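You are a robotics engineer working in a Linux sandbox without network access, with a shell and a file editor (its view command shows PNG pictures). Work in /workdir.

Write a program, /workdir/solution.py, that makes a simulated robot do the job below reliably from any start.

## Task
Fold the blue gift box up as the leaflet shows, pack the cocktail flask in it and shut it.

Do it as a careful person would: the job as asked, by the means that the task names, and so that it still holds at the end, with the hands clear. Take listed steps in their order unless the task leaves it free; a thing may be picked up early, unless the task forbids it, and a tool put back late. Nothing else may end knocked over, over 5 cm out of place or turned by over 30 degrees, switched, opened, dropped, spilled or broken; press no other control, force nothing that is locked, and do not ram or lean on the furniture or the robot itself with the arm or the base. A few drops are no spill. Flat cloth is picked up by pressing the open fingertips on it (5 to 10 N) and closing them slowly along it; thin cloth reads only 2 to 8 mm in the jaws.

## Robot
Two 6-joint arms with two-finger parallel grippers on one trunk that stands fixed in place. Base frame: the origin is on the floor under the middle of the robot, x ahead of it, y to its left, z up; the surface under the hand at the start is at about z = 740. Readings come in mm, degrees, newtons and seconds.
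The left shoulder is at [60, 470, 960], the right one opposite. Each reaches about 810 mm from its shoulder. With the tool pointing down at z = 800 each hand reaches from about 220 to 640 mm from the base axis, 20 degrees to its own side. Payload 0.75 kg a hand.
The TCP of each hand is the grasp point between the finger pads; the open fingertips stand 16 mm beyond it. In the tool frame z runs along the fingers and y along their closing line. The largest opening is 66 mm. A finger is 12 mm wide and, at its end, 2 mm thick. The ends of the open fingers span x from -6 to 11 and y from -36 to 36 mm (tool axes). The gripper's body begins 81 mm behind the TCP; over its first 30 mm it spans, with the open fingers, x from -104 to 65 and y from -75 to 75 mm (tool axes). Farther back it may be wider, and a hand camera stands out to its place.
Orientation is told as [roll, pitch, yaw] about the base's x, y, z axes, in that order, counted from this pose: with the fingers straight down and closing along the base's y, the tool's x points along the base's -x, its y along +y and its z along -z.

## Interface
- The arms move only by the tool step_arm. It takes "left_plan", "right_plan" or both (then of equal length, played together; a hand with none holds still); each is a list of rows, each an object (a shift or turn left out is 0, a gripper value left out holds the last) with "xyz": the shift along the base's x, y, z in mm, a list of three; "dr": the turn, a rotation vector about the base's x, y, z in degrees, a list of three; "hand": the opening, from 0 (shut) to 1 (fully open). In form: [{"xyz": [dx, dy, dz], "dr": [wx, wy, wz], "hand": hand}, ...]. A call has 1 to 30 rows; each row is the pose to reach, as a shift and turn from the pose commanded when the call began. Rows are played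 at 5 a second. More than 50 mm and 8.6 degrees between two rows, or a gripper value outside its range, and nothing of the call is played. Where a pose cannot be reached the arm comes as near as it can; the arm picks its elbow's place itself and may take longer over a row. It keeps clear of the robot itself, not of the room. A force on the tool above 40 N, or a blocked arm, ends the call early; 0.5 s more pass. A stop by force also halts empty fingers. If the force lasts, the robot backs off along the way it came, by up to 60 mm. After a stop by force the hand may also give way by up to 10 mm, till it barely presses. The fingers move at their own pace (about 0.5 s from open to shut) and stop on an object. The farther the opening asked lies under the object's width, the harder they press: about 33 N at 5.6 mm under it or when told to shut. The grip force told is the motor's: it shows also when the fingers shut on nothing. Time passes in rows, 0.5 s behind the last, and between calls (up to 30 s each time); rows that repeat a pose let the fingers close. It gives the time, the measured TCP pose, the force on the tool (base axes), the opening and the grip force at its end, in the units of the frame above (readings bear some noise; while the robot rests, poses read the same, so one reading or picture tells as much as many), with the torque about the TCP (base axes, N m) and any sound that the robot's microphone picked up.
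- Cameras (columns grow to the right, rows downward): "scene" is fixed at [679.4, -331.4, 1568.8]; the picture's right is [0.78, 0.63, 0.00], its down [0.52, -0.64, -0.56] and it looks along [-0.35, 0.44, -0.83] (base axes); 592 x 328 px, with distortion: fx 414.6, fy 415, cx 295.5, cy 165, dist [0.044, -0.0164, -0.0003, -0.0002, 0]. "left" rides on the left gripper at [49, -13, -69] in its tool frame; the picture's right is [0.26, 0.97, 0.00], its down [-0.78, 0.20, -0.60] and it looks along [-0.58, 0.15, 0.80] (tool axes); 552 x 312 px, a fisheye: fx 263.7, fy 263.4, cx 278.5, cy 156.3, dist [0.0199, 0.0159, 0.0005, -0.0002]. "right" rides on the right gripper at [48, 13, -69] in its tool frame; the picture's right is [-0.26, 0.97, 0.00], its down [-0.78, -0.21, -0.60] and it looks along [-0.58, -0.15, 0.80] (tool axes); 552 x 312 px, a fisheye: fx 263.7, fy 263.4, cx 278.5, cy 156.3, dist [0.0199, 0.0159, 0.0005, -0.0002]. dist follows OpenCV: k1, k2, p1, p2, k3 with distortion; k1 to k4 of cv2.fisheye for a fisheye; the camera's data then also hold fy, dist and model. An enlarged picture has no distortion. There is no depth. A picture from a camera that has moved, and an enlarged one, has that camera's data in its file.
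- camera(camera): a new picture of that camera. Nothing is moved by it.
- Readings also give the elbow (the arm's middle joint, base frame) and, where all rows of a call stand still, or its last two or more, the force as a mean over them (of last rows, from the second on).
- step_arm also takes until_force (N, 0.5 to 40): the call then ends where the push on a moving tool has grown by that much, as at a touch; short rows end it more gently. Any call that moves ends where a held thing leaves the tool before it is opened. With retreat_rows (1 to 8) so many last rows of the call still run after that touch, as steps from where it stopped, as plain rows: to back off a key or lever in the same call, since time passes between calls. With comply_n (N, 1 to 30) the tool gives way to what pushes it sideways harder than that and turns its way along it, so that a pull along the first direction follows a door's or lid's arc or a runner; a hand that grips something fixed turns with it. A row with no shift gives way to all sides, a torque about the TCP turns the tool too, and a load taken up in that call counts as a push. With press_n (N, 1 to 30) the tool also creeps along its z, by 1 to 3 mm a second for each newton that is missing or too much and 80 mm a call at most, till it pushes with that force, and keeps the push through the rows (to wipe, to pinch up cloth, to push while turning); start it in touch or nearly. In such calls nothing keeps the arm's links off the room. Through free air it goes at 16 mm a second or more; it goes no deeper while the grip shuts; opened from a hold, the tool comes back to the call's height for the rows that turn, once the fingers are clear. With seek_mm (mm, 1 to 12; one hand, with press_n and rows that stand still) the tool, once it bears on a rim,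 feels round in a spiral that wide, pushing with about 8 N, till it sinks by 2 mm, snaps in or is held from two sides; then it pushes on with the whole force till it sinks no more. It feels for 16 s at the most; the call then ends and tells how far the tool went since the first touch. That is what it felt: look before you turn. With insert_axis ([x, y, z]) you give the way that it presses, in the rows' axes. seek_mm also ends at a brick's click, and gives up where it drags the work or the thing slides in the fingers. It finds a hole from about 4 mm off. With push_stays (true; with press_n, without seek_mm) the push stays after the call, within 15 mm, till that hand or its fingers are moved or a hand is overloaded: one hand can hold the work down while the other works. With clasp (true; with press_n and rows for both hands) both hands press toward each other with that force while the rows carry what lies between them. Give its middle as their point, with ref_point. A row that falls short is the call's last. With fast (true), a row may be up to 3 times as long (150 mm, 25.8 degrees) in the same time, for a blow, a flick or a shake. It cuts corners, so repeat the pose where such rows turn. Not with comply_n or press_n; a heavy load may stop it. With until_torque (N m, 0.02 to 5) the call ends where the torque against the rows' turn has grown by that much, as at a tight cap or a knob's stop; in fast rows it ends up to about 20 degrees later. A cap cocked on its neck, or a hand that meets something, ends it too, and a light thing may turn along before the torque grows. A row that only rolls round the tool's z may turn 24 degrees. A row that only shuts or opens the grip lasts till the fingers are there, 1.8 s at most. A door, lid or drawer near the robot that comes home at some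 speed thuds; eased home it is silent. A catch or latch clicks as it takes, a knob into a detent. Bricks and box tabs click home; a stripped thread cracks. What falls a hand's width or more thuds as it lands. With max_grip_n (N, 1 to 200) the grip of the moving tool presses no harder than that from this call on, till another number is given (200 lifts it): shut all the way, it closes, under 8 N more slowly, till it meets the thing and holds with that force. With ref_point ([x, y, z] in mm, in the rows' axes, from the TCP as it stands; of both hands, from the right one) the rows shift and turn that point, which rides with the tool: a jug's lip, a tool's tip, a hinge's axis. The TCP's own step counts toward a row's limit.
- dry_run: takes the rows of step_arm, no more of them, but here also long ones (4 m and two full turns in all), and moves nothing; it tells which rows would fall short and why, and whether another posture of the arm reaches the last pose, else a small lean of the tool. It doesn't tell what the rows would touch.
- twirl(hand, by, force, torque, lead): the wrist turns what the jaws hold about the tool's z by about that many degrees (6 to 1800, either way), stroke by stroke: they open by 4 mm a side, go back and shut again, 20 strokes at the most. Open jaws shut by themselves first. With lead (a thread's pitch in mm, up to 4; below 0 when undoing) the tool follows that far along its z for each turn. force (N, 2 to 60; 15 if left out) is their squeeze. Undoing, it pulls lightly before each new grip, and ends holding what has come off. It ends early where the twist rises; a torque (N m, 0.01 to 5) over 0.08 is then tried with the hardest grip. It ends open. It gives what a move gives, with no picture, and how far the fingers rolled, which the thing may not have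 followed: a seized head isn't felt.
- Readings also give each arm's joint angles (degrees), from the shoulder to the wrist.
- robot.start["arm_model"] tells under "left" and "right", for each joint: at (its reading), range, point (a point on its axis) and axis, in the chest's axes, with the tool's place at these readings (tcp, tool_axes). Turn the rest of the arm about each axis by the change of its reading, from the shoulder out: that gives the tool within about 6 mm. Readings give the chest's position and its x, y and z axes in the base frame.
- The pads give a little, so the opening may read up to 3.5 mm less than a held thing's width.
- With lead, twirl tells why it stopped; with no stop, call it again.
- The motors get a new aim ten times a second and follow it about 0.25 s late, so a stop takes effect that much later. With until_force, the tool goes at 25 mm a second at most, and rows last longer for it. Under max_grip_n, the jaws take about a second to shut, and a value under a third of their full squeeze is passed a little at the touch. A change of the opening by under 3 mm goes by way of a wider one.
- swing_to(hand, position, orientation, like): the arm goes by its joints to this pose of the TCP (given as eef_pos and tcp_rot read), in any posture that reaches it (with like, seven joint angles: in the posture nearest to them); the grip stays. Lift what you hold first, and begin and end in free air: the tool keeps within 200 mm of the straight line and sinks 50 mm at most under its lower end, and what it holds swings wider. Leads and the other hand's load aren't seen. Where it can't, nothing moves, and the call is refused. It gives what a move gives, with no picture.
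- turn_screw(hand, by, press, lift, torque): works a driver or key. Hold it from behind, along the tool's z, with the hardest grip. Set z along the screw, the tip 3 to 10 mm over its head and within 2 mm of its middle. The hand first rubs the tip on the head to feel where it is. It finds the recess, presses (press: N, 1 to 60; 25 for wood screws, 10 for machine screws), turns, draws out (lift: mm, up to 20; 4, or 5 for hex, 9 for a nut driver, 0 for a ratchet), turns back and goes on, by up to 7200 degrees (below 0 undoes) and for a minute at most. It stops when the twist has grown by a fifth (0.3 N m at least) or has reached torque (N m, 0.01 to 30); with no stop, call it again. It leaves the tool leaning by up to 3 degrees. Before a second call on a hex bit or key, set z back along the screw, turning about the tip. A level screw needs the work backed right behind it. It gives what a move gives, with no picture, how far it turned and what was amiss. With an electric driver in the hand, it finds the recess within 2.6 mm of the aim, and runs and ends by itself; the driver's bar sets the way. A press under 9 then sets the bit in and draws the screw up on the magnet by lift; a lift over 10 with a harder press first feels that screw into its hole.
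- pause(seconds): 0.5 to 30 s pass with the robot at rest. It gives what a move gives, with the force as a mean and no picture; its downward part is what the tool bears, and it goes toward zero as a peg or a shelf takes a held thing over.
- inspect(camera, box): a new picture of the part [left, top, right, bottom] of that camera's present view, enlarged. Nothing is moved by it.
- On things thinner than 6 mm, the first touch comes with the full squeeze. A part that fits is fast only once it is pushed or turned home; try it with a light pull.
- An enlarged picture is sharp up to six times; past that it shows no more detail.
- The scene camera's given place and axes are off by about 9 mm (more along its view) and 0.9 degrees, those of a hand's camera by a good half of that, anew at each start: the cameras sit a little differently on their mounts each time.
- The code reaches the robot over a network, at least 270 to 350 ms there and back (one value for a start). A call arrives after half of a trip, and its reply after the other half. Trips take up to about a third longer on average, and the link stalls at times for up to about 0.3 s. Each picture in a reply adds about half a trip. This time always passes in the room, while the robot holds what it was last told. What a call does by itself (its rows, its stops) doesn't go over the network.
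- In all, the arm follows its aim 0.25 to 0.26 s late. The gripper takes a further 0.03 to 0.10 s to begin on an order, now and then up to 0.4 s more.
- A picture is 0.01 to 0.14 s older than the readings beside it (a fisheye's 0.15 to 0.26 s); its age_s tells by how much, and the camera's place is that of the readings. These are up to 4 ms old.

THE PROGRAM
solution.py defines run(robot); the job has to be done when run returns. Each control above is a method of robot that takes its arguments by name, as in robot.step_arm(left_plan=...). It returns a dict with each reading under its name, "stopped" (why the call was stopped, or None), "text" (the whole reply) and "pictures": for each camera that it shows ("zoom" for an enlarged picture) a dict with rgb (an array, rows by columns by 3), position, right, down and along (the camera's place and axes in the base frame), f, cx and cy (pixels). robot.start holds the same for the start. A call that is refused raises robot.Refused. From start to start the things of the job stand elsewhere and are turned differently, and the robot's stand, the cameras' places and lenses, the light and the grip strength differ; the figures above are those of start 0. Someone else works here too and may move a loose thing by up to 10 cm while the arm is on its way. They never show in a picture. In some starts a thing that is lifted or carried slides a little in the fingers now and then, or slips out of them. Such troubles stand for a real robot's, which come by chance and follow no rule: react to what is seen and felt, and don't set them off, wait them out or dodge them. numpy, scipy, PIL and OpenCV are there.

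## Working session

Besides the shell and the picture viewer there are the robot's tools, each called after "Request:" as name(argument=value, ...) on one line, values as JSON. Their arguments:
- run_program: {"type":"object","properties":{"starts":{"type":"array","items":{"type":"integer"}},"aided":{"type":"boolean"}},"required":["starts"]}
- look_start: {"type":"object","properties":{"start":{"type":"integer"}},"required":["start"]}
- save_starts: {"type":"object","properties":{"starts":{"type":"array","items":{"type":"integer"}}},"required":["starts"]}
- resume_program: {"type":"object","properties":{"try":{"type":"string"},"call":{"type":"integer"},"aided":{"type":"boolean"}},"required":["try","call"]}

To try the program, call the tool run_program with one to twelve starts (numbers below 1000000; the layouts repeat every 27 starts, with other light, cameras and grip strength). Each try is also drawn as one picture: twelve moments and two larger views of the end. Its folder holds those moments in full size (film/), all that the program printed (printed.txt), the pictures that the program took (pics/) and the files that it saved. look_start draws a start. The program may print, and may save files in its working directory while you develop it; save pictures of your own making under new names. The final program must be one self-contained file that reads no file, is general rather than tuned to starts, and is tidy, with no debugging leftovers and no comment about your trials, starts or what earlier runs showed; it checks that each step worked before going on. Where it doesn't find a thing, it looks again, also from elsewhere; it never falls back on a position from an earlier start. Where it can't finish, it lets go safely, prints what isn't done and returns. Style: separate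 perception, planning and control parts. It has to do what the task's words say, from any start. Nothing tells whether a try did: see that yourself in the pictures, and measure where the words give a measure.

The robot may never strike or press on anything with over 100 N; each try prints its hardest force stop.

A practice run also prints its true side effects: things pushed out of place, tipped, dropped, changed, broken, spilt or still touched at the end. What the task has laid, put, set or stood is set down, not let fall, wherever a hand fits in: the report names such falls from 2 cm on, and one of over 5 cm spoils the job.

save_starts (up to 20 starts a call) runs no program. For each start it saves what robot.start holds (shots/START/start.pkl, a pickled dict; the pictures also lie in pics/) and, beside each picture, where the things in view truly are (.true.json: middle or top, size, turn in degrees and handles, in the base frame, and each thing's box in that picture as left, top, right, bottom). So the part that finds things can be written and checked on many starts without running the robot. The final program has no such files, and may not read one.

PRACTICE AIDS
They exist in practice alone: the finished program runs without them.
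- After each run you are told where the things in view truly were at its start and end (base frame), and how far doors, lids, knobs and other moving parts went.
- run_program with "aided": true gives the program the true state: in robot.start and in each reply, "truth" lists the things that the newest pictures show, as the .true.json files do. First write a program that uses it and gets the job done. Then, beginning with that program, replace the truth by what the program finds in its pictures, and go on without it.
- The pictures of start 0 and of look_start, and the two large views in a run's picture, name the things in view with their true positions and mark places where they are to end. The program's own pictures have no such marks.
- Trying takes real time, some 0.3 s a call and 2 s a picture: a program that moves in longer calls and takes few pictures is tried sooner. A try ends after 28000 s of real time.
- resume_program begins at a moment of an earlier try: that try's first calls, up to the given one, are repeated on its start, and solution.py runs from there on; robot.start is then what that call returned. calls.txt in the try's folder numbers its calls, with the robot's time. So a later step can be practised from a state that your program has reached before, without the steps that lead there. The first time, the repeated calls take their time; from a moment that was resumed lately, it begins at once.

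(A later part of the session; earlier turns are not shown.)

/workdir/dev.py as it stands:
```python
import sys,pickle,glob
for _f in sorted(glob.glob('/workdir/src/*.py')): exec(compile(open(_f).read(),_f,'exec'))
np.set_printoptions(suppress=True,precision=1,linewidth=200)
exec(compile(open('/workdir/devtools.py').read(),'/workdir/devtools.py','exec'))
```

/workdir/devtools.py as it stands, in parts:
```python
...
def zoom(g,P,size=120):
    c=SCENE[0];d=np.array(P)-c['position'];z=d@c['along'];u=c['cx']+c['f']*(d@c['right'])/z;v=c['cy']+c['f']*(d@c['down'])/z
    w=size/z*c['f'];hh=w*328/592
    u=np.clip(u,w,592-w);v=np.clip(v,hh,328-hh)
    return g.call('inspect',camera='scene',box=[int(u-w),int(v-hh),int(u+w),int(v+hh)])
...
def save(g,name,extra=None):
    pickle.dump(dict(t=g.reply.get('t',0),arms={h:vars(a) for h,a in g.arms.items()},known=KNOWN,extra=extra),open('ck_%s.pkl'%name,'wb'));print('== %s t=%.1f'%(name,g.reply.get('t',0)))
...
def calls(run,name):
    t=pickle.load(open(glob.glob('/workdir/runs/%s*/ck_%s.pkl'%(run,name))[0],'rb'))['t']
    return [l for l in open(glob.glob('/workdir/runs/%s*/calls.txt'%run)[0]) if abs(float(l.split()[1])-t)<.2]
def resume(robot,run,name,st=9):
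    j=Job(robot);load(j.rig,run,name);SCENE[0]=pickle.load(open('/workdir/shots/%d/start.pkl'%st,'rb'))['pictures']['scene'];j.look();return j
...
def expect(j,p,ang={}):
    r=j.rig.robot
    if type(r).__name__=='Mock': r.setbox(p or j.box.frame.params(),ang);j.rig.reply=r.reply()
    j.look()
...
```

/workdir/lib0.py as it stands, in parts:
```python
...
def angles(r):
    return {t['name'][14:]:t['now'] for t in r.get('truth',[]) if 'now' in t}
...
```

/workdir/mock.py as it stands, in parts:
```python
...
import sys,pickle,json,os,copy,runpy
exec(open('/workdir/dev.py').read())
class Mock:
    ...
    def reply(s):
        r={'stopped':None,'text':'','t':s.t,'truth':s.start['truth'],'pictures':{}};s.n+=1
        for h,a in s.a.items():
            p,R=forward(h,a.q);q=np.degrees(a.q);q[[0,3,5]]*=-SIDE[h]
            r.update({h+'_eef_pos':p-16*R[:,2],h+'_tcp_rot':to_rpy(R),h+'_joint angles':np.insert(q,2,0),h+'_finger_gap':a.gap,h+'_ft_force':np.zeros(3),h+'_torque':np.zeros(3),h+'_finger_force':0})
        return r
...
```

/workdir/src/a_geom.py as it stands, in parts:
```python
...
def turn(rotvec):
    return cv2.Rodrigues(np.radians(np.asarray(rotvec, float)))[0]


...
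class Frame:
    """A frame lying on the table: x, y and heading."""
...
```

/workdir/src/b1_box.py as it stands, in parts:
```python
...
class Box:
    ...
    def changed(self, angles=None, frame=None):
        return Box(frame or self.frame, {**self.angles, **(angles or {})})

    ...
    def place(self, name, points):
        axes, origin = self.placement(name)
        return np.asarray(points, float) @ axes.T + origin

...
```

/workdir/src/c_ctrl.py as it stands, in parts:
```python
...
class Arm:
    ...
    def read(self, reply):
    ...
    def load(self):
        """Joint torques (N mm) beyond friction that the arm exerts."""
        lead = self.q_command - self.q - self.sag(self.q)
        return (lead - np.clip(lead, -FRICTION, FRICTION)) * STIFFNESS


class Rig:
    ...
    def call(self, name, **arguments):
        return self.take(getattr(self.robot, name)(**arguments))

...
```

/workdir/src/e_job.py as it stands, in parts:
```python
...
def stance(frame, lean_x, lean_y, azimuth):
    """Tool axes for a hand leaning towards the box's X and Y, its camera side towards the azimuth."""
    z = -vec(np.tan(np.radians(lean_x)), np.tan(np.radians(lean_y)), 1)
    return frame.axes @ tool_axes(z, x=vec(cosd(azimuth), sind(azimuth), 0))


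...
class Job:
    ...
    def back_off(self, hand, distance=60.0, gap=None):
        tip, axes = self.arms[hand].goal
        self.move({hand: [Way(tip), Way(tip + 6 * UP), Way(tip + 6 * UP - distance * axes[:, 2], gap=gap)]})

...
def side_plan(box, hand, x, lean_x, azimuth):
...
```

Request:
resume_program(try="053_start9", call=147, aided=true)

```text
start 9: the program ran to its end; ended at 430 s after 25 calls; force stops 0; side effects: w box front is still touched; picture: runs/055_start9/film.png
truly, at the start (base frame, mm): blue gift box middle [314.0, 98.0, 741.0], turned -86.0 degrees; cocktail flask middle [482.0, -138.0, 752.0], turned -127.0 degrees; blue gift box inside top [318.0, 98.0, 743.0], turned -86.0 degrees; blue gift box right inner wall middle [324.0, -73.0, 741.0], turned to 0.0 degrees (shut 90.0, open 0.0); blue gift box right wall top middle [322.0, -45.0, 741.0], turned to -0.0 degrees (shut 90.0, open 0.0); blue gift box right outer wall middle [321.0, -16.0, 741.0], turned to -0.0 degrees (shut 90.0, open 0.0); blue gift box left outer wall middle [307.0, 212.0, 741.0], turned to -0.0 degrees (shut 90.0, open 0.0); blue gift box right back ear middle [396.0, -5.0, 741.0], turned to 0.0 degrees (shut 90.0, open 0.0); blue gift box back wall middle [391.0, 102.0, 741.0], turned to -0.0 degrees (shut 90.0, open 0.0); blue gift box left back ear middle [382.0, 209.0, 741.0], turned to 0.0 degrees (shut 90.0, open 0.0); blue gift box left wall top middle [305.0, 240.0, 741.0], turned to -0.0 degrees (shut 90.0, open 0.0); blue gift box front wall middle [237.0, 93.0, 741.0], turned to 0.0 degrees (shut 90.0, open 0.0); blue gift box left front ear middle [231.0, 200.0, 741.0], turned to -0.0 degrees (shut 90.0, open 0.0);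 blue gift box right front ear middle [245.0, -14.0, 741.0], turned to -0.0 degrees (shut 90.0, open 0.0); blue gift box left inner wall middle [303.0, 268.0, 741.0], turned to 0.0 degrees (shut 90.0, open 0.0); blue gift box lid middle [466.0, 107.0, 741.0], turned to -0.0 degrees (shut 90.0, open 0.0)
truly, at the end (base frame, mm): blue gift box middle [411.0, 99.0, 742.0], turned -92.0 degrees; cocktail flask middle [594.0, -107.0, 752.0], turned -146.0 degrees; blue gift box inside top [415.0, 99.0, 743.0], turned -92.0 degrees; blue gift box right front ear middle [349.0, -5.0, 765.0], turned to -10.7 degrees (shut 90.0, open 0.0); blue gift box front wall middle [358.0, 101.0, 767.0], turned to 86.7 degrees (shut 90.0, open 0.0); blue gift box left front ear middle [364.0, 208.0, 766.0], turned to 3.2 degrees (shut 90.0, open 0.0); blue gift box right outer wall middle [406.0, -15.0, 742.0], turned to 0.3 degrees (shut 90.0, open 0.0); blue gift box left back ear middle [446.0, 186.0, 767.0], turned to 79.4 degrees (shut 90.0, open 0.0); blue gift box left lid wing middle [474.0, 192.0, 843.0], turned to 0.5 degrees (shut 90.0, open 0.0); blue gift box right wall top middle [405.0, -44.0, 742.0], turned to 0.0 degrees (shut 90.0, open 0.0); blue gift box left outer wall middle [415.0, 213.0, 743.0], turned to 3.0 degrees (shut 90.0, open 0.0); blue gift box left wall top middle [417.0, 242.0, 744.0], turned to -1.3 degrees (shut 90.0, open 0.0); blue gift box back wall middle [464.0, 97.0, 767.0], turned to 85.5 degrees (shut 90.0, open 0.0); blue gift box left inner wall middle [418.0, 265.0, 758.0], turned to 31.9 degrees (shut 90.0, open 0.0); blue gift box right back ear middle [473.0, -7.0, 765.0], turned to -36.5 degrees (shut 90.0, open 0.0); blue gift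 box right inner wall middle [404.0, -72.0, 742.0], turned to -0.1 degrees (shut 90.0, open 0.0)
truly, parts that move: blue gift box right inner wall turns from 90 (shut) to 0 (open) degrees: 0 at the start, -0.1 to 0 on the way, -0.1 at the end; blue gift box right wall top turns from 90 (shut) to 0 (open) degrees: -0 at the start, -0 to -0 on the way, 0 at the end; blue gift box right outer wall turns from 90 (shut) to 0 (open) degrees: -0 at the start, -0 to 0.3 on the way, 0.3 at the end; blue gift box left outer wall turns from 90 (shut) to 0 (open) degrees: -0 at the start, -0 to 24.9 on the way, 3 at the end; blue gift box right back ear turns from 90 (shut) to 0 (open) degrees: 0 at the start, -36.5 to 0 on the way, -36.5 at the end; blue gift box back wall turns from 90 (shut) to 0 (open) degrees: -0 at the start, -0 to 86.4 on the way, 85.5 at the end; blue gift box left back ear turns from 90 (shut) to 0 (open) degrees: 0 at the start, 0 to 79.6 on the way, 79.4 at the end; blue gift box left wall top turns from 90 (shut) to 0 (open) degrees: -0 at the start, -1.4 to 14.2 on the way, -1.3 at the end
[10. 10. 10. 10. 10. 10.]
near [-58.3 -51.3  27.6] e[ 0.4 -1.4 -1. ] 0.3 F[-4. -9.  4.] g26.0 bw=86 fw=75 lbe=80 lfe=71 liw=28 rbe=-36 rfe=-11 box 411 94 741 h-4 t0 
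grip [-54.2 -50.3  28.9] e[0.7 1.6 0.3] 0.4 F[ -5. -10.   3.] g2.0 fw=86 box 407 96 742 h-3 t0 
down [-54.  -50.1  28.4] e[ 0.7  1.9 -0.2] 0.4 F[-3. -8. 18.] g2.0 
in [-52.9 -50.2  28.7] e[-7.2  2.2 -0.7] 0.7 F[-11. -14.  24.] g2.0 fw=88 box 407 97 742 h-3 t0 
== held t=392.7
side [1. 1. 4.]  
near [-14.2 186.3  36.8] e[ 0.7  0.1 -0.2] 0.2 F[-4.  0.  4.] g66.1 
under [-14.6 148.3  35.7] e[ 0.5 -0.7  1.7] 0.3 F[-4.  1.  3.] g66.1 box 408 97 742 h-3 t0 
half [-14.  109.   94.9] e[ 3.3 -0.7  3.3] 0.4 F[ 0.  3. -7.] g66.1 fw=86 lfe=73 liw=64 low=25 lwt=14 box 409 97 741 h-3 t0 
up [-19.   34.1  97.1] e[-1.9 -3.5  1.8] 0.4 F[-5.  3.  3.] g66.1 fw=87 lfe=71 low=6 box 409 97 742 h-3 t0 
wait [-19.   33.7  97.3] e[-1.5 -3.5  2. ] 0.4 F[ 2. -1. -1.] g66.1 box 409 98 742 h-3 t0 
loose [-16.4 124.   85. ] e[ 1.  -1.4  0.7] 0.3 F[ 0. -1.  3.] g66.1 liw=34 
behind [-16.5 159.1  37.4] e[ 0.9 -1.6  0.9] 0.2 F[-5.  2.  4.] g17.9 liw=32 low=5 box 410 98 742 h-3 t0 
up again [-18.5  82.7  62.9] e[-0.9 -5.   2.1] 0.6 F[-4.  3.  4.] g17.9 
bend [-24.   73.7  54.2] e[-6.5 -7.1 -3.1] 1.2 F[-3.  4.  4.] g17.9 
bend [-22.9  75.1  51.3] e[-5.3 -5.  -2.6] 1.0 F[ 1. -0. -2.] g17.9 fw=88 lfe=70 
bend [-21.5  75.1  48.8] e[-3.7 -5.6 -1.4] 0.7 F[-4.  3. 11.] g17.4 fw=89 
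bend [-19.9  75.1  42.8] e[-2.2 -4.5 -2.1] 0.7 F[-3.  4.  9.] g17.9 lfe=60 
down [-18.3  76.   36.5] e[-0.7 -3.6  0.1] 0.5 F[-3.  3. 10.] g17.9 lfe=46 
down [-21.   82.1  26.5] e[-3.4 -0.8 -5.5] 0.8 F[-1.  3.  7.] g10.6 fw=88 lbe=79 lfe=14 low=4 
down [-19.6  83.6  18.3] e[-1.9  0.9 -3.7] 1.1 F[ 3. -1.  8.] g10.9 fw=87 lfe=4 low=3 
squeezed [-17.9  83.6  19.8] e[-0.3  0.2 -2.2] 0.1 F[ 4. -3. -5.] g0.0 fw=86 lfe=3 box 411 99 742 h-2 t0 
off [-39.2  81.3  80.4] e[ 1.  -2.3  2.8] 0.6 F[ 6. -5. -5.] g26.0 fw=87 
== side t=428.9
```

```bash
cd /workdir
cat > solution.py <<'E'
exec(open('/workdir/dev.py').read())
def run(robot):
    j=resume(robot,'053','lefts');g=j.rig;expect(j,(411,93,-3),{'left front ear':71,'back wall':86,'left back ear':80,'front wall':76,'left inner wall':28})
    j.back_off(R,80);j.look();B=j.box;F=B.frame;now=B.angles['front wall']
    def w(a,gap,back=0,**k):
        ax=F.axes@turn((0,a-90,0))@stance(Frame(0,0,0),0,-25,90)
        return Way(B.changed({'front wall':a}).place('front wall',(-51.5-28,-50,1.5))-back*ax[:,2],ax,gap,**k)
    j.run(R,[('start',[w(now,26,55)]),('near',[w(now,26)]),('grip',[w(now,0,rows=4)]),('down',[w(now,0,push=-14*UP,rows=3)])])
    j.look();save(g,'held')
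    p=side_plan(j.box,L,-15,-20,180)
    j.run(L,p[:9])
    j.run(R,[('in',[w(91,0,push=-14*UP,rows=4)])],go=False);save(g,'up')
    j.run(L,p[9:],go=False);save(g,'side')
    zoom(g,j.box.frame(0,85,30),80)
E
python mock.py 9 | tail -2
```

```text
== side t=48.4
MOCK done: 27 calls 48 s
```

Request:
resume_program(try="053_start9", call=147, aided=true)

```text
start 9: the program ran to its end; ended at 432 s after 25 calls; force stops 0; side effects: w box front is still touched; picture: runs/056_start9/film.png
truly, at the start (base frame, mm): blue gift box middle [314.0, 98.0, 741.0], turned -86.0 degrees; cocktail flask middle [482.0, -138.0, 752.0], turned -127.0 degrees; blue gift box inside top [318.0, 98.0, 743.0], turned -86.0 degrees; blue gift box right inner wall middle [324.0, -73.0, 741.0], turned to 0.0 degrees (shut 90.0, open 0.0); blue gift box right wall top middle [322.0, -45.0, 741.0], turned to -0.0 degrees (shut 90.0, open 0.0); blue gift box right outer wall middle [321.0, -16.0, 741.0], turned to -0.0 degrees (shut 90.0, open 0.0); blue gift box left outer wall middle [307.0, 212.0, 741.0], turned to -0.0 degrees (shut 90.0, open 0.0); blue gift box right back ear middle [396.0, -5.0, 741.0], turned to 0.0 degrees (shut 90.0, open 0.0); blue gift box back wall middle [391.0, 102.0, 741.0], turned to -0.0 degrees (shut 90.0, open 0.0); blue gift box left back ear middle [382.0, 209.0, 741.0], turned to 0.0 degrees (shut 90.0, open 0.0); blue gift box left wall top middle [305.0, 240.0, 741.0], turned to -0.0 degrees (shut 90.0, open 0.0); blue gift box front wall middle [237.0, 93.0, 741.0], turned to 0.0 degrees (shut 90.0, open 0.0); blue gift box left front ear middle [231.0, 200.0, 741.0], turned to -0.0 degrees (shut 90.0, open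 0.0); blue gift box right front ear middle [245.0, -14.0, 741.0], turned to -0.0 degrees (shut 90.0, open 0.0); blue gift box left inner wall middle [303.0, 268.0, 741.0], turned to 0.0 degrees (shut 90.0, open 0.0); blue gift box lid middle [466.0, 107.0, 741.0], turned to -0.0 degrees (shut 90.0, open 0.0)
truly, at the end (base frame, mm): blue gift box middle [412.0, 96.0, 742.0], turned -93.0 degrees; cocktail flask middle [594.0, -107.0, 752.0], turned -146.0 degrees; blue gift box inside top [416.0, 96.0, 743.0], turned -93.0 degrees; blue gift box right front ear middle [351.0, -7.0, 766.0], turned to -10.7 degrees (shut 90.0, open 0.0); blue gift box left inner wall middle [418.0, 194.0, 802.0], turned to 40.1 degrees (shut 90.0, open 0.0); blue gift box front wall middle [361.0, 99.0, 767.0], turned to 91.0 degrees (shut 90.0, open 0.0); blue gift box left front ear middle [388.0, 184.0, 765.0], turned to 87.1 degrees (shut 90.0, open 0.0); blue gift box left wall top middle [419.0, 215.0, 785.0], turned to 53.2 degrees (shut 90.0, open 0.0); blue gift box right outer wall middle [406.0, -18.0, 742.0], turned to 0.7 degrees (shut 90.0, open 0.0); blue gift box left outer wall middle [418.0, 200.0, 762.0], turned to 51.4 degrees (shut 90.0, open 0.0); blue gift box left back ear middle [449.0, 182.0, 768.0], turned to 82.4 degrees (shut 90.0, open 0.0); blue gift box left lid wing middle [478.0, 188.0, 843.0], turned to 0.4 degrees (shut 90.0, open 0.0); blue gift box right wall top middle [404.0, -46.0, 742.0], turned to 0.0 degrees (shut 90.0, open 0.0); blue gift box back wall middle [466.0, 93.0, 767.0], turned to 85.0 degrees (shut 90.0, open 0.0); blue gift box right back ear middle [473.0, -10.0, 764.0], turned to -36.5 degrees (shut 90.0, open 0.0); blue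 gift box right inner wall middle [403.0, -74.0, 742.0], turned to -0.1 degrees (shut 90.0, open 0.0)
truly, parts that move: blue gift box right inner wall turns from 90 (shut) to 0 (open) degrees: 0 at the start, -0.1 to 0 on the way, -0.1 at the end; blue gift box right wall top turns from 90 (shut) to 0 (open) degrees: -0 at the start, -0 to -0 on the way, 0 at the end; blue gift box right outer wall turns from 90 (shut) to 0 (open) degrees: -0 at the start, -0 to 0.7 on the way, 0.7 at the end; blue gift box left outer wall turns from 90 (shut) to 0 (open) degrees: -0 at the start, -0 to 90.6 on the way, 51.4 at the end; blue gift box right back ear turns from 90 (shut) to 0 (open) degrees: 0 at the start, -36.5 to 0 on the way, -36.5 at the end; blue gift box back wall turns from 90 (shut) to 0 (open) degrees: -0 at the start, -0 to 86.4 on the way, 85 at the end; blue gift box left back ear turns from 90 (shut) to 0 (open) degrees: 0 at the start, 0 to 90.4 on the way, 82.4 at the end; blue gift box left wall top turns from 90 (shut) to 0 (open) degrees: -0 at the start, -0 to 94.1 on the way, 53.2 at the end
near [-60.1 -51.6  26.7] e[-1.4 -1.6 -1.9] 0.7 F[-4. -8.  4.] g26.0 bw=86 fw=75 lbe=80 lfe=71 liw=28 rbe=-36 rfe=-11 box 411 94 741 h-4 t0 
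grip [-59.  -50.4  28.4] e[ 1.5  1.6 -0.2] 0.4 F[-2. -4.  3.] g2.0 box 412 96 742 h-3 t1 
down [-59.  -50.7  27.1] e[ 0.4  1.6 -1.5] 0.5 F[-2. -3. 18.] g2.0 box 411 97 742 h-3 t0 
== held t=390.9
near [-14.  185.8  35.7] e[ 1.  -0.8 -1.3] 0.3 F[-4.  0.  4.] g66.1 
under [-14.5 149.7  33.9] e[ 0.5  0.1 -0.1] 0.2 F[-4.  1.  4.] g66.1 
half [-13.8 108.7  95.2] e[ 1.2 -1.6  3.5] 0.4 F[ 1.  1. -7.] g66.1 liw=43 low=41 lwt=7 
up [-13.7  36.4  98.2] e[ 1.5 -2.   2.8] 0.4 F[-5.  5.  5.] g66.1 bw=84 fw=74 lbe=90 lfe=90 liw=49 low=90 lwt=10 
wait [-13.7  35.5  97.8] e[ 1.7 -2.8  2.4] 0.5 F[ 3. -1. -1.] g66.1 liw=51 
loose [-15.2 125.9  84.9] e[ 0.4 -0.7  0.7] 0.2 F[-0.  0.  3.] g66.1 lbe=81 lfe=73 liw=29 low=48 
behind [-13.6 161.3  37. ] e[ 2.1 -0.8  0.5] 0.2 F[-3.  2.  4.] g17.9 box 412 97 742 h-3 t0 
up again [-14.1  87.3  63.1] e[ 1.7 -1.7  2.3] 0.4 F[-6.  5.  4.] g17.9 lbe=90 lfe=90 liw=37 low=90 lwt=7 
in [-52.9 -50.4  28.2] e[-0.2  1.9 -1.3] 0.8 F[-3. -3. 16.] g2.0 fw=90 liw=38 box 412 97 741 h-3 t0 
== up t=414.7
bend [-13.7  81.5  57.7] e[ 2.1 -0.7  0.4] 0.2 F[-3.  7.  7.] g17.9 liw=55 low=91 lwt=24 
bend [-13.9  81.1  56.2] e[ 1.7 -0.4  2.3] 0.6 F[2. 3. 2.] g18.2 liw=57 low=90 lwt=34 
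bend [-18.7  81.4  44. ] e[-3.1 -0.7 -6.1] 1.2 F[-1.  3.  5.] g19.6 lbe=89 lfe=89 liw=63 low=86 lwt=74 box 411 97 742 h-3 t0 
bend [-19.8  80.5  38.5] e[-4.3 -0.6 -6.4] 1.1 F[-3.  4.  4.] g18.5 fw=91 liw=58 low=88 lwt=92 box 411 97 741 h-3 t0 
down [-19.4  80.8  31. ] e[-4.1 -0.4 -5.4] 0.8 F[-5.  4.  5.] g17.4 bw=85 liw=67 low=89 lwt=94 
down [-19.2  80.9  30.7] e[-3.9 -3.8 -1.3] 1.0 F[-7.  5. 12.] g16.5 
down [-18.4  79.9  30.8] e[-3.1 -4.7  8.8] 0.8 F[-14.   8.  36.] g16.5 fw=90 lbe=90 lfe=90 liw=73 low=90 lwt=88 
squeezed [-18.7  80.2  30.8] e[-0.9 -6.   8.8] 1.0 F[-6.  3.  5.] g16.2 fw=91 lwt=89 box 413 96 741 h-4 t0 
off [-35.7  84.3  80.5] e[ 1.8 -1.5  2.1] 0.5 F[ 6. -7. -5.] g26.3 lbe=82 lfe=87 liw=40 low=52 lwt=53 box 412 96 742 h-3 t0 
== side t=431.0
```

```bash
cd /workdir
tail -14 runs/056_start9/calls.txt; python -c "
exec(open('dev.py').read())
print(calls('056','up'))
import json
for t in json.load(open('shots/9/pics/000_scene.true.json'))['things']: print({k:v for k,v in t.items() if k not in('box',)})" | cut -c1-260
```

```text
159 406.6 s step_arm
160 410.3 s step_arm
161 413.0 s step_arm
162 414.7 s step_arm
163 415.9 s step_arm
164 417.3 s step_arm
165 419.2 s step_arm
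166 421.2 s step_arm
167 423.0 s step_arm
168 424.8 s step_arm
169 426.3 s step_arm
170 428.3 s step_arm
171 431.0 s step_arm
172 431.4 s inspect
['162 414.7 s step_arm\n']
{'name': 'blue gift box', 'centre': [314.0, 98.0, 741.0], 'size': [176.0, 103.0, 3.0], 'yaw': -86.0, 'tilt': 0, 'foot_top_z': [740.0, 743.0]}
{'name': 'cocktail flask', 'centre': [482.0, -138.0, 752.0], 'size': [125.0, 52.0, 23.0], 'yaw': -127.0, 'tilt': 0, 'foot_top_z': [740.0, 763.0]}
{'name': 'blue gift box inside', 'top': [318.0, 98.0, 743.0], 'size': [132.0, 76.0], 'yaw': -86.0}
{'name': 'blue gift box right inner wall', 'centre': [324.0, -73.0, 741.0], 'handles': [[325.0, -90.0, 741.0]], 'moves': 'turns', 'axis': [-1.0, -0.06, 0.0], 'pivot': [323.0, -48.0, 741.0], 'now': 0.0, 'shut_open': [90.0, 0.0]}
{'name': 'blue gift box right wall top', 'centre': [322.0, -45.0, 741.0], 'moves': 'turns', 'axis': [-1.0, -0.06, 0.0], 'pivot': [322.0, -41.0, 741.0], 'now': -0.0, 'shut_open': [90.0, 0.0]}
{'name': 'blue gift box right outer wall', 'centre': [321.0, -16.0, 741.0], 'moves': 'turns', 'axis': [-1.0, -0.06, 0.0], 'pivot': [319.0, 10.0, 741.0], 'now': -0.0, 'shut_open': [90.0, 0.0]}
{'name': 'blue gift box left outer wall', 'centre': [307.0, 212.0, 741.0], 'moves': 'turns', 'axis': [1.0, 0.06, 0.0], 'pivot': [308.0, 186.0, 741.0], 'now': -0.0, 'shut_open': [90.0, 0.0]}
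{'name': 'blue gift box right back ear', 'centre': [396.0, -5.0, 741.0], 'handles': [[393.0, -22.0, 741.0]], 'moves': 'turns', 'axis': [-1.0, -0.06, 0.0], 'pivot': [396.0, 18.0, 741.0], 'now': 0.0, 'shut_open': [90.0, 0.0]}
{'name': 'blue gift box back wall', 'centre': [391.0, 102.0, 741.0], 'moves': 'turns', 'axis': [0.06, -1.0, 0.0], 'pivot': [365.0, 101.0, 741.0], 'now': -0.0, 'shut_open': [90.0, 0.0]}
{'name': 'blue gift box left back ear', 'centre': [382.0, 209.0, 741.0], 'handles': [[377.0, 226.0, 741.0]], 'moves': 'turns', 'axis': [1.0, 0.06, 0.0], 'pivot': [386.0, 187.0, 741.0], 'now': 0.0, 'shut_open': [90.0, 0.0]}
{'name': 'blue gift box left wall top', 'centre': [305.0, 240.0, 741.0], 'moves': 'turns', 'axis': [1.0, 0.06, 0.0], 'pivot': [305.0, 237.0, 741.0], 'now': -0.0, 'shut_open': [90.0, 0.0]}
{'name': 'blue gift box front wall', 'centre': [237.0, 93.0, 741.0], 'moves': 'turns', 'axis': [-0.06, 1.0, 0.0], 'pivot': [262.0, 95.0, 741.0], 'now': 0.0, 'shut_open': [90.0, 0.0]}
{'name': 'blue gift box left front ear', 'centre': [231.0, 200.0, 741.0], 'handles': [[234.0, 217.0, 741.0]], 'moves': 'turns', 'axis': [1.0, 0.06, 0.0], 'pivot': [231.0, 178.0, 741.0], 'now': -0.0, 'shut_open': [90.0, 0.0]}
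{'name': 'blue gift box right front ear', 'centre': [245.0, -14.0, 741.0], 'handles': [[250.0, -31.0, 741.0]], 'moves': 'turns', 'axis': [-1.0, -0.06, 0.0], 'pivot': [241.0, 8.0, 741.0], 'now': -0.0, 'shut_open': [90.0, 0.0]}
{'name': 'blue gift box left inner wall', 'centre': [303.0, 268.0, 741.0], 'handles': [[302.0, 286.0, 741.0]], 'moves': 'turns', 'axis': [1.0, 0.06, 0.0], 'pivot': [305.0, 244.0, 741.0], 'now': 0.0, 'shut_open': [90.0, 0.0]}
{'name': 'blue gift box lid', 'centre': [466.0, 107.0, 741.0], 'moves': 'turns', 'axis': [0.06, -1.0, 0.0], 'pivot': [416.0, 104.0, 741.0], 'now': -0.0, 'shut_open': [90.0, 0.0]}
```

```bash
cd /workdir; cat > solution.py <<'E'
exec(open('/workdir/dev.py').read())
def run(robot):
    j=resume(robot,'056','up');g=j.rig;expect(j,(412,97,-3),{})
    p=side_plan(j.box,L,-15,-20,180);F=j.box.frame
    j.run(L,p[9:13],go=False)
    ax=p[-2][1][0].axes;ac=ax[:,1]*np.sign(ax[:,1]@F.dir(0,1,0))
    def w(z,span,gap,**k): return Way(F(-15,90,z)-ac*span/2,ax,gap,**k)
    j.run(L,[('low',[w(26,24,24,rows=2),w(14,30,30,rows=3)]),('c1',[w(14,22,22,rows=3)]),('c2',[w(14,16,14,rows=3)]),('c3',[w(14,10,0,rows=4)]),('c4',[w(14,9,0,rows=6)]),('off',[w(14,9,26,rows=3),w(80,9,26)])],go=False)
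    save(g,'side');print(g.reply['text'][-600:])
    zoom(g,j.box.frame(0,85,30),80)
E
python mock.py 9 | tail -2
```

```text
MOCK done: 13 calls 17 s
```

Request:
resume_program(try="056_start9", call=162, aided=true)

```text
start 9: the program ran to its end; ended at 435 s after 11 calls; force stops 0; side effects: w box front is still touched; picture: runs/057_start9/film.png
truly, at the start (base frame, mm): blue gift box middle [314.0, 98.0, 741.0], turned -86.0 degrees; cocktail flask middle [482.0, -138.0, 752.0], turned -127.0 degrees; blue gift box inside top [318.0, 98.0, 743.0], turned -86.0 degrees; blue gift box right inner wall middle [324.0, -73.0, 741.0], turned to 0.0 degrees (shut 90.0, open 0.0); blue gift box right wall top middle [322.0, -45.0, 741.0], turned to -0.0 degrees (shut 90.0, open 0.0); blue gift box right outer wall middle [321.0, -16.0, 741.0], turned to -0.0 degrees (shut 90.0, open 0.0); blue gift box left outer wall middle [307.0, 212.0, 741.0], turned to -0.0 degrees (shut 90.0, open 0.0); blue gift box right back ear middle [396.0, -5.0, 741.0], turned to 0.0 degrees (shut 90.0, open 0.0); blue gift box back wall middle [391.0, 102.0, 741.0], turned to -0.0 degrees (shut 90.0, open 0.0); blue gift box left back ear middle [382.0, 209.0, 741.0], turned to 0.0 degrees (shut 90.0, open 0.0); blue gift box left wall top middle [305.0, 240.0, 741.0], turned to -0.0 degrees (shut 90.0, open 0.0); blue gift box front wall middle [237.0, 93.0, 741.0], turned to 0.0 degrees (shut 90.0, open 0.0); blue gift box left front ear middle [231.0, 200.0, 741.0], turned to -0.0 degrees (shut 90.0, open 0.0); blue gift box right front ear middle [245.0, -14.0, 741.0], turned to -0.0 degrees (shut 90.0, open 0.0); blue gift box left inner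 wall middle [303.0, 268.0, 741.0], turned to 0.0 degrees (shut 90.0, open 0.0); blue gift box lid middle [466.0, 107.0, 741.0], turned to -0.0 degrees (shut 90.0, open 0.0)
truly, at the end (base frame, mm): blue gift box middle [413.0, 97.0, 743.0], turned -93.0 degrees; cocktail flask middle [594.0, -107.0, 752.0], turned -146.0 degrees; blue gift box inside top [417.0, 97.0, 745.0], turned -93.0 degrees; blue gift box right front ear middle [353.0, -8.0, 765.0], turned to -10.7 degrees (shut 90.0, open 0.0); blue gift box left inner wall middle [418.0, 190.0, 798.0], turned to 61.8 degrees (shut 90.0, open 0.0); blue gift box front wall middle [362.0, 99.0, 769.0], turned to 90.8 degrees (shut 90.0, open 0.0); blue gift box left wall top middle [419.0, 215.0, 789.0], turned to 53.0 degrees (shut 90.0, open 0.0); blue gift box left lid wing middle [477.0, 187.0, 847.0], turned to 0.4 degrees (shut 90.0, open 0.0); blue gift box left front ear middle [389.0, 184.0, 769.0], turned to 86.9 degrees (shut 90.0, open 0.0); blue gift box left outer wall middle [418.0, 201.0, 766.0], turned to 51.3 degrees (shut 90.0, open 0.0); blue gift box right outer wall middle [408.0, -17.0, 741.0], turned to 1.3 degrees (shut 90.0, open 0.0); blue gift box left back ear middle [449.0, 182.0, 771.0], turned to 82.8 degrees (shut 90.0, open 0.0); blue gift box right wall top middle [407.0, -46.0, 742.0], turned to 0.1 degrees (shut 90.0, open 0.0); blue gift box lid middle [472.0, 92.0, 844.0], turned to 0.2 degrees (shut 90.0, open 0.0); blue gift box back wall middle [467.0, 94.0, 769.0], turned to 85.7 degrees (shut 90.0, open 0.0); blue gift box right back ear middle [475.0, -9.0, 764.0], turned to -36.5 degrees (shut 90.0, open 0.0)
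truly, parts that move: blue gift box right inner wall turns from 90 (shut) to 0 (open) degrees: 0 at the start, -0.1 to 0 on the way, -0.1 at the end; blue gift box right wall top turns from 90 (shut) to 0 (open) degrees: -0 at the start, -0 to 0.1 on the way, 0.1 at the end; blue gift box right outer wall turns from 90 (shut) to 0 (open) degrees: -0 at the start, -0 to 1.3 on the way, 1.3 at the end; blue gift box left outer wall turns from 90 (shut) to 0 (open) degrees: -0 at the start, -0 to 90.5 on the way, 51.3 at the end; blue gift box right back ear turns from 90 (shut) to 0 (open) degrees: 0 at the start, -36.5 to 0 on the way, -36.5 at the end; blue gift box back wall turns from 90 (shut) to 0 (open) degrees: -0 at the start, -0 to 86.4 on the way, 85.7 at the end; blue gift box left back ear turns from 90 (shut) to 0 (open) degrees: 0 at the start, 0 to 90.3 on the way, 82.8 at the end; blue gift box left wall top turns from 90 (shut) to 0 (open) degrees: -0 at the start, -0 to 95.4 on the way, 53 at the end
bend [-13.7  81.1  57.1] e[ 1.3 -1.1 -0.2] 0.3 F[-5.  7.  8.] g18.2 bw=84 fw=90 lbe=90 lfe=90 liw=55 low=90 lwt=26 rbe=-36 rfe=-11 box 412 97 741 h-3 t0 
bend [-14.1  80.1  55.2] e[ 1.  -1.3  1.2] 0.4 F[2. 1. 2.] g18.2 liw=56 lwt=40 
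bend [-16.8  81.8  45.1] e[-2.  -0.5 -5. ] 1.0 F[-0.  1.  5.] g18.2 lbe=89 lfe=89 liw=50 low=87 lwt=85 box 411 97 742 h-3 t0 
bend [-18.7  80.9  38.6] e[-3.9 -0.2 -6.3] 1.0 F[-4.  4.  4.] g18.2 bw=85 fw=91 liw=57 low=88 lwt=94 box 411 97 741 h-3 t0 
low [-11.5  73.7  17. ] e[ 3.3 -1.4  3. ] 0.7 F[-4.  4.  4.] g30.2 liw=56 low=89 lwt=95 
c1 [-12.   78.4  17.6] e[0. 0. 0.] 0.0 F[-2.  0.  0.] g22.7 bw=86 liw=80 low=88 lwt=83 box 411 96 742 h-3 t0 stopped in row 3 (left hand): the held thing left the tool; the commanded pose is now the measured one
c2 [-12.1  82.   17.2] e[0. 0. 0.] 0.0 F[-1.  1. -2.] g15.4 liw=101 low=89 lwt=72 box 413 95 742 h-3 t0 stopped in row 3 (left hand): the held thing left the tool; the commanded pose is now the measured one
c3 [-12.1  84.2  18.9] e[ 5.2 -2.   4.9] 0.7 F[ 7. -7. -9.] g8.4 lbe=90 lfe=90 liw=110 low=90 lwt=70 box 414 96 743 h-3 t1 
c4 [-12.1  84.   19.6] e[ 5.2 -2.3  5.6] 0.8 F[ 6. -6. -8.] g8.4 
off [-9.  81.6 89.8] e[ 7.8 -4.4  9.8] 1.3 F[ 2. -1. -5.] g25.5 lbe=83 lfe=87 liw=62 low=51 lwt=53 box 413 97 743 h-3 t1 
== side t=434.0
t_finger_force: 0.0
left_joint angles: [47.7, 20.7, 0.0, 108.5, -27.7, 37.9, 62.7]
left_elbow: [168.9, 351.1, 1220.2]
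right_eef_pos: [355.1, 44.8, 778.1]
right_tcp_rot: [2.7, 24.4, -89.9]
right_ft_force: [1.7, 2.7, 0.5]
right_torque: [-0.11, 0.06, 0.01]
right_finger_gap: 2.0
right_finger_force: 25.8
right_joint angles: [56.5, 48.0, 0.0, 73.6, 18.1, 37.7, 134.6]
right_elbow: [204.9, -251.0, 1117.1]
left joints allow a turn about the tool's z of: [240.0, -110.0]
chest position: [0.1, -0.0, 959.9]
chest axes: [[1.0, 0.0, 0.0], [0.0, 1.0, 0.0], [0.0, 0.0, 1.0]]
stops so far: 1, the hardest at 40 N
```

```bash
cd /workdir
cat > solution.py <<'E'
exec(open('/workdir/dev.py').read())
def run(robot):
    j=resume(robot,'056','up');g=j.rig;expect(j,(412,97,-3),{})
    p=side_plan(j.box,L,-15,-20,180);F=j.box.frame
    j.run(L,p[9:13],go=False)
    ax=p[-2][1][0].axes;ac=ax[:,1]*np.sign(ax[:,1]@F.dir(0,1,0))
    def w(z,span,gap,lean=0,**k): return Way(F(-15,90,z)-ac*span/2,turn(F.dir(-lean,0,0))@ax,gap,**k)
    j.run(L,[('low',[w(26,24,24,rows=2),w(14,30,30,rows=3)]),('mid',[w(14,18,None,rows=2)])],go=False)
    g.call('step_arm',left_plan=[{'hand':0}]*3);j.note('shut',L);print(g.reply['text'][:300]);zoom(g,F(0,82,10),50)
    j.run(L,[('centre',[w(14,9,None,push=-6*UP,rows=3)])],go=False);save(g,'shut')
    j.run(L,[('lean%d'%a,[w(14,9,None,a,push=-8*UP,rows=3)]) for a in (-6,-12,0,6,12,0)],go=False)
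    zoom(g,F(0,82,10),50)
    g.call('step_arm',left_plan=[{'hand':0}]*6,max_grip_n=4);j.note('light',L)
    j.run(L,[('off',[w(14,9,14,rows=3)]),('off',[w(14,9,26,rows=3),w(80,9,26)])],go=False)
E
python mock.py 9 | tail -2
```

```text
low [-15.1  75.1  13.8] e[-0.1  0.1 -0.2] 0.0 F[0. 0. 0.] g30.0 
mid [-15.2  81.2  13.8] e[-0.2  0.2 -0.2] 0.0 F[0. 0. 0.] g30.0 Traceback (most recent call last):
  File "/workdir/mock.py", line 49, in <module>
    m=Mock(st);runpy.run_path(sys.argv[2] if len(sys.argv)>2 else '/workdir/solution.py')['run'](m);print('MOCK done: %d calls %.0f s'%(m.n,m.t))
               ~~~~~~~~~~~~~~~~~~~~~~~~~~~~~~~~~~~~~~~~~~~~~~~~~~~~~~~~~~~~~~~~~~~~~~~~~~~~~~~~~^^^
  File "/workdir/solution.py", line 9, in run
    g.call('step_arm',left_plan=[{'hand':0}]*3);j.note('shut',L);print(g.reply['text'][:300]);zoom(g,F(0,82,10),50)
    ~~~~~~^^^^^^^^^^^^^^^^^^^^^^^^^^^^^^^^^^^^^
  File "/workdir/src/c_ctrl.py", line 129, in call
    return self.take(getattr(self.robot, name)(**arguments))
                     ~~~~~~~~~~~~~~~~~~~~~~~~~^^^^^^^^^^^^^
  File "/workdir/mock.py", line 27, in step_arm
    a=s.a[h];r=pl[i];d=np.array(r['xyz']);T=turn(r['dr']);m=3 if k.get('fast') else 1
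                                ~^^^^^^^
KeyError: 'xyz'
```

Request:
resume_program(try="056_start9", call=162, aided=true)

```text
start 9: the program ran to its end; ended at 445 s after 19 calls; force stops 0; side effects: w box front is still touched; picture: runs/058_start9/film.png
truly, at the start (base frame, mm): blue gift box middle [314.0, 98.0, 741.0], turned -86.0 degrees; cocktail flask middle [482.0, -138.0, 752.0], turned -127.0 degrees; blue gift box inside top [318.0, 98.0, 743.0], turned -86.0 degrees; blue gift box right inner wall middle [324.0, -73.0, 741.0], turned to 0.0 degrees (shut 90.0, open 0.0); blue gift box right wall top middle [322.0, -45.0, 741.0], turned to -0.0 degrees (shut 90.0, open 0.0); blue gift box right outer wall middle [321.0, -16.0, 741.0], turned to -0.0 degrees (shut 90.0, open 0.0); blue gift box left outer wall middle [307.0, 212.0, 741.0], turned to -0.0 degrees (shut 90.0, open 0.0); blue gift box right back ear middle [396.0, -5.0, 741.0], turned to 0.0 degrees (shut 90.0, open 0.0); blue gift box back wall middle [391.0, 102.0, 741.0], turned to -0.0 degrees (shut 90.0, open 0.0); blue gift box left back ear middle [382.0, 209.0, 741.0], turned to 0.0 degrees (shut 90.0, open 0.0); blue gift box left wall top middle [305.0, 240.0, 741.0], turned to -0.0 degrees (shut 90.0, open 0.0); blue gift box front wall middle [237.0, 93.0, 741.0], turned to 0.0 degrees (shut 90.0, open 0.0); blue gift box left front ear middle [231.0, 200.0, 741.0], turned to -0.0 degrees (shut 90.0, open 0.0); blue gift box right front ear middle [245.0, -14.0, 741.0], turned to -0.0 degrees (shut 90.0, open 0.0); blue gift box left inner wall middle [303.0, 268.0, 741.0], turned to 0.0 degrees (shut 90.0, open 0.0); blue gift box lid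 middle [466.0, 107.0, 741.0], turned to -0.0 degrees (shut 90.0, open 0.0)
truly, at the end (base frame, mm): blue gift box middle [412.0, 96.0, 742.0], turned -93.0 degrees; cocktail flask middle [594.0, -107.0, 752.0], turned -146.0 degrees; blue gift box inside top [416.0, 96.0, 743.0], turned -93.0 degrees; blue gift box left wall top middle [416.0, 181.0, 793.0], turned to 79.5 degrees (shut 90.0, open 0.0); blue gift box right front ear middle [351.0, -8.0, 766.0], turned to -10.7 degrees (shut 90.0, open 0.0); blue gift box front wall middle [361.0, 99.0, 767.0], turned to 90.7 degrees (shut 90.0, open 0.0); blue gift box left inner wall middle [416.0, 178.0, 769.0], turned to 99.5 degrees (shut 90.0, open 0.0); blue gift box left front ear middle [387.0, 183.0, 765.0], turned to 89.4 degrees (shut 90.0, open 0.0); blue gift box left outer wall middle [416.0, 185.0, 767.0], turned to 89.5 degrees (shut 90.0, open 0.0); blue gift box left lid wing middle [477.0, 189.0, 843.0], turned to 0.4 degrees (shut 90.0, open 0.0); blue gift box right outer wall middle [406.0, -18.0, 742.0], turned to 0.5 degrees (shut 90.0, open 0.0); blue gift box left back ear middle [447.0, 180.0, 768.0], turned to 89.4 degrees (shut 90.0, open 0.0); blue gift box right wall top middle [405.0, -46.0, 742.0], turned to -0.0 degrees (shut 90.0, open 0.0); blue gift box lid middle [473.0, 93.0, 842.0], turned to 0.1 degrees (shut 90.0, open 0.0); blue gift box back wall middle [466.0, 94.0, 767.0], turned to 84.4 degrees (shut 90.0, open 0.0); blue gift box right back ear middle [474.0, -10.0, 764.0], turned to -36.5 degrees (shut 90.0, open 0.0)
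truly, parts that move: blue gift box right inner wall turns from 90 (shut) to 0 (open) degrees: 0 at the start, -0.1 to 0 on the way, -0.1 at the end; blue gift box right wall top turns from 90 (shut) to 0 (open) degrees: -0 at the start, -0 to -0 on the way, -0 at the end; blue gift box right outer wall turns from 90 (shut) to 0 (open) degrees: -0 at the start, -0 to 0.5 on the way, 0.5 at the end; blue gift box left outer wall turns from 90 (shut) to 0 (open) degrees: -0 at the start, -0 to 90.5 on the way, 89.5 at the end; blue gift box right back ear turns from 90 (shut) to 0 (open) degrees: 0 at the start, -36.5 to 0 on the way, -36.5 at the end; blue gift box back wall turns from 90 (shut) to 0 (open) degrees: -0 at the start, -0 to 84.4 on the way, 84.4 at the end; blue gift box left back ear turns from 90 (shut) to 0 (open) degrees: 0 at the start, 0 to 90.3 on the way, 89.4 at the end; blue gift box left wall top turns from 90 (shut) to 0 (open) degrees: -0 at the start, -0 to 82.6 on the way, 79.5 at the end
bend [-13.7  81.   57.1] e[ 1.3 -1.2 -0.3] 0.2 F[-5.  6.  7.] g18.2 bw=84 fw=90 lbe=90 lfe=90 liw=55 low=90 lwt=27 rbe=-36 rfe=-11 box 412 97 741 h-3 t0 
bend [-14.   80.1  55.2] e[ 1.  -1.4  1.3] 0.4 F[1. 1. 2.] g18.2 liw=56 lwt=39 
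bend [-17.4  80.1  43.7] e[-3.3 -2.1 -6.5] 1.0 F[-1.  2.  1.] g21.6 lbe=89 lfe=89 liw=64 low=86 lwt=69 box 411 97 742 h-3 t0 
bend [-18.5  80.2  38.4] e[-4.4 -0.9 -6.5] 1.1 F[-1.  0.  4.] g21.0 fw=91 liw=65 low=87 lwt=82 box 411 97 741 h-3 t0 
low [-11.4  72.9  16.8] e[ 2.9 -2.3  2.8] 0.6 F[-4.  3.  4.] g33.6 liw=67 low=88 lwt=83 
mid [-15.1  76.6  17.3] e[ 0.3 -4.8  3.3] 0.6 F[ 5. -9. -5.] g30.0 liw=74 lwt=82 box 412 96 742 h-3 t0 
shut [-15.4  84.3  18.7] e[2.8 1.8 4.7] 0.4 F[ 3. -2. -1.] g8.4 lbe=90 lfe=90 liw=111 low=90 lwt=69 box 413 95 741 h-4 t0 
t: 426.3
left_eef_pos: [398.2, 177.2, 775.2]
left_tcp_rot: [2.1, -22.2, -5.9]
left_ft_force: [2.7, -2.5, -1.1]
left_mean force: [3.07, -3.47, -1.26]
left_torque: [0.17, -0.05, 0.0]
left_finger_gap: 8.4
left_finger_force: 26.1
left_joint angles: [48.1, 29.9, 0.0, 110.4, -35.3, 29.1, 72.1]
left_elbow:
centre [-15.4  84.2  18.8] e[ 2.8 -2.7  4.8] 1.0 F[ 5. -7.  1.] g8.4 
== shut t=428.5
lean-6 [-15.2  84.4  18.2] e[ 2.5 -2.4  4.2] 0.8 F[-5.  5. 16.] g8.7 liw=106 lwt=74 
lean-12 [-15.   85.6  18.2] e[ 2.7 -1.4  4.2] 2.9 F[-5. 10. 17.] g10.9 liw=103 lwt=78 
lean0 [-14.8  84.3  17.3] e[ 2.8 -2.7  3.3] 0.5 F[ 7. -7.  2.] g8.4 lbe=89 lwt=77 
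lean6 [-15.   83.9  17.1] e[ 2.1 -2.9  3.1] 1.4 F[ 7. -7.  2.] g9.2 liw=105 lwt=76 box 413 95 742 h-3 t0 
lean12 [-15.1  82.4  16.6] e[ 1.5 -4.2  2.6] 2.2 F[ 9. -9.  0.] g12.6 liw=106 lwt=73 
lean0 [-14.4  84.4  15.6] e[ 1.5 -2.   1.6] 0.2 F[-5.  4. 15.] g8.4 lbe=90 liw=100 lwt=80 box 412 96 741 h-3 t0  heard: click
light [-14.1  84.2  13.9] e[ 1.8 -2.1 -0.1] 0.6 F[-2.  3. 10.] g9.0 lbe=89 
off [-13.   85.3  11.6] e[ 2.  -0.7 -2.4] 0.5 F[-1.  3. -2.] g13.4 lfe=89 box 412 96 742 h-3 t0 
off [-12.8  82.9  83. ] e[ 2.2 -3.1  3. ] 0.7 F[ 2.  0. -6.] g26.3
```

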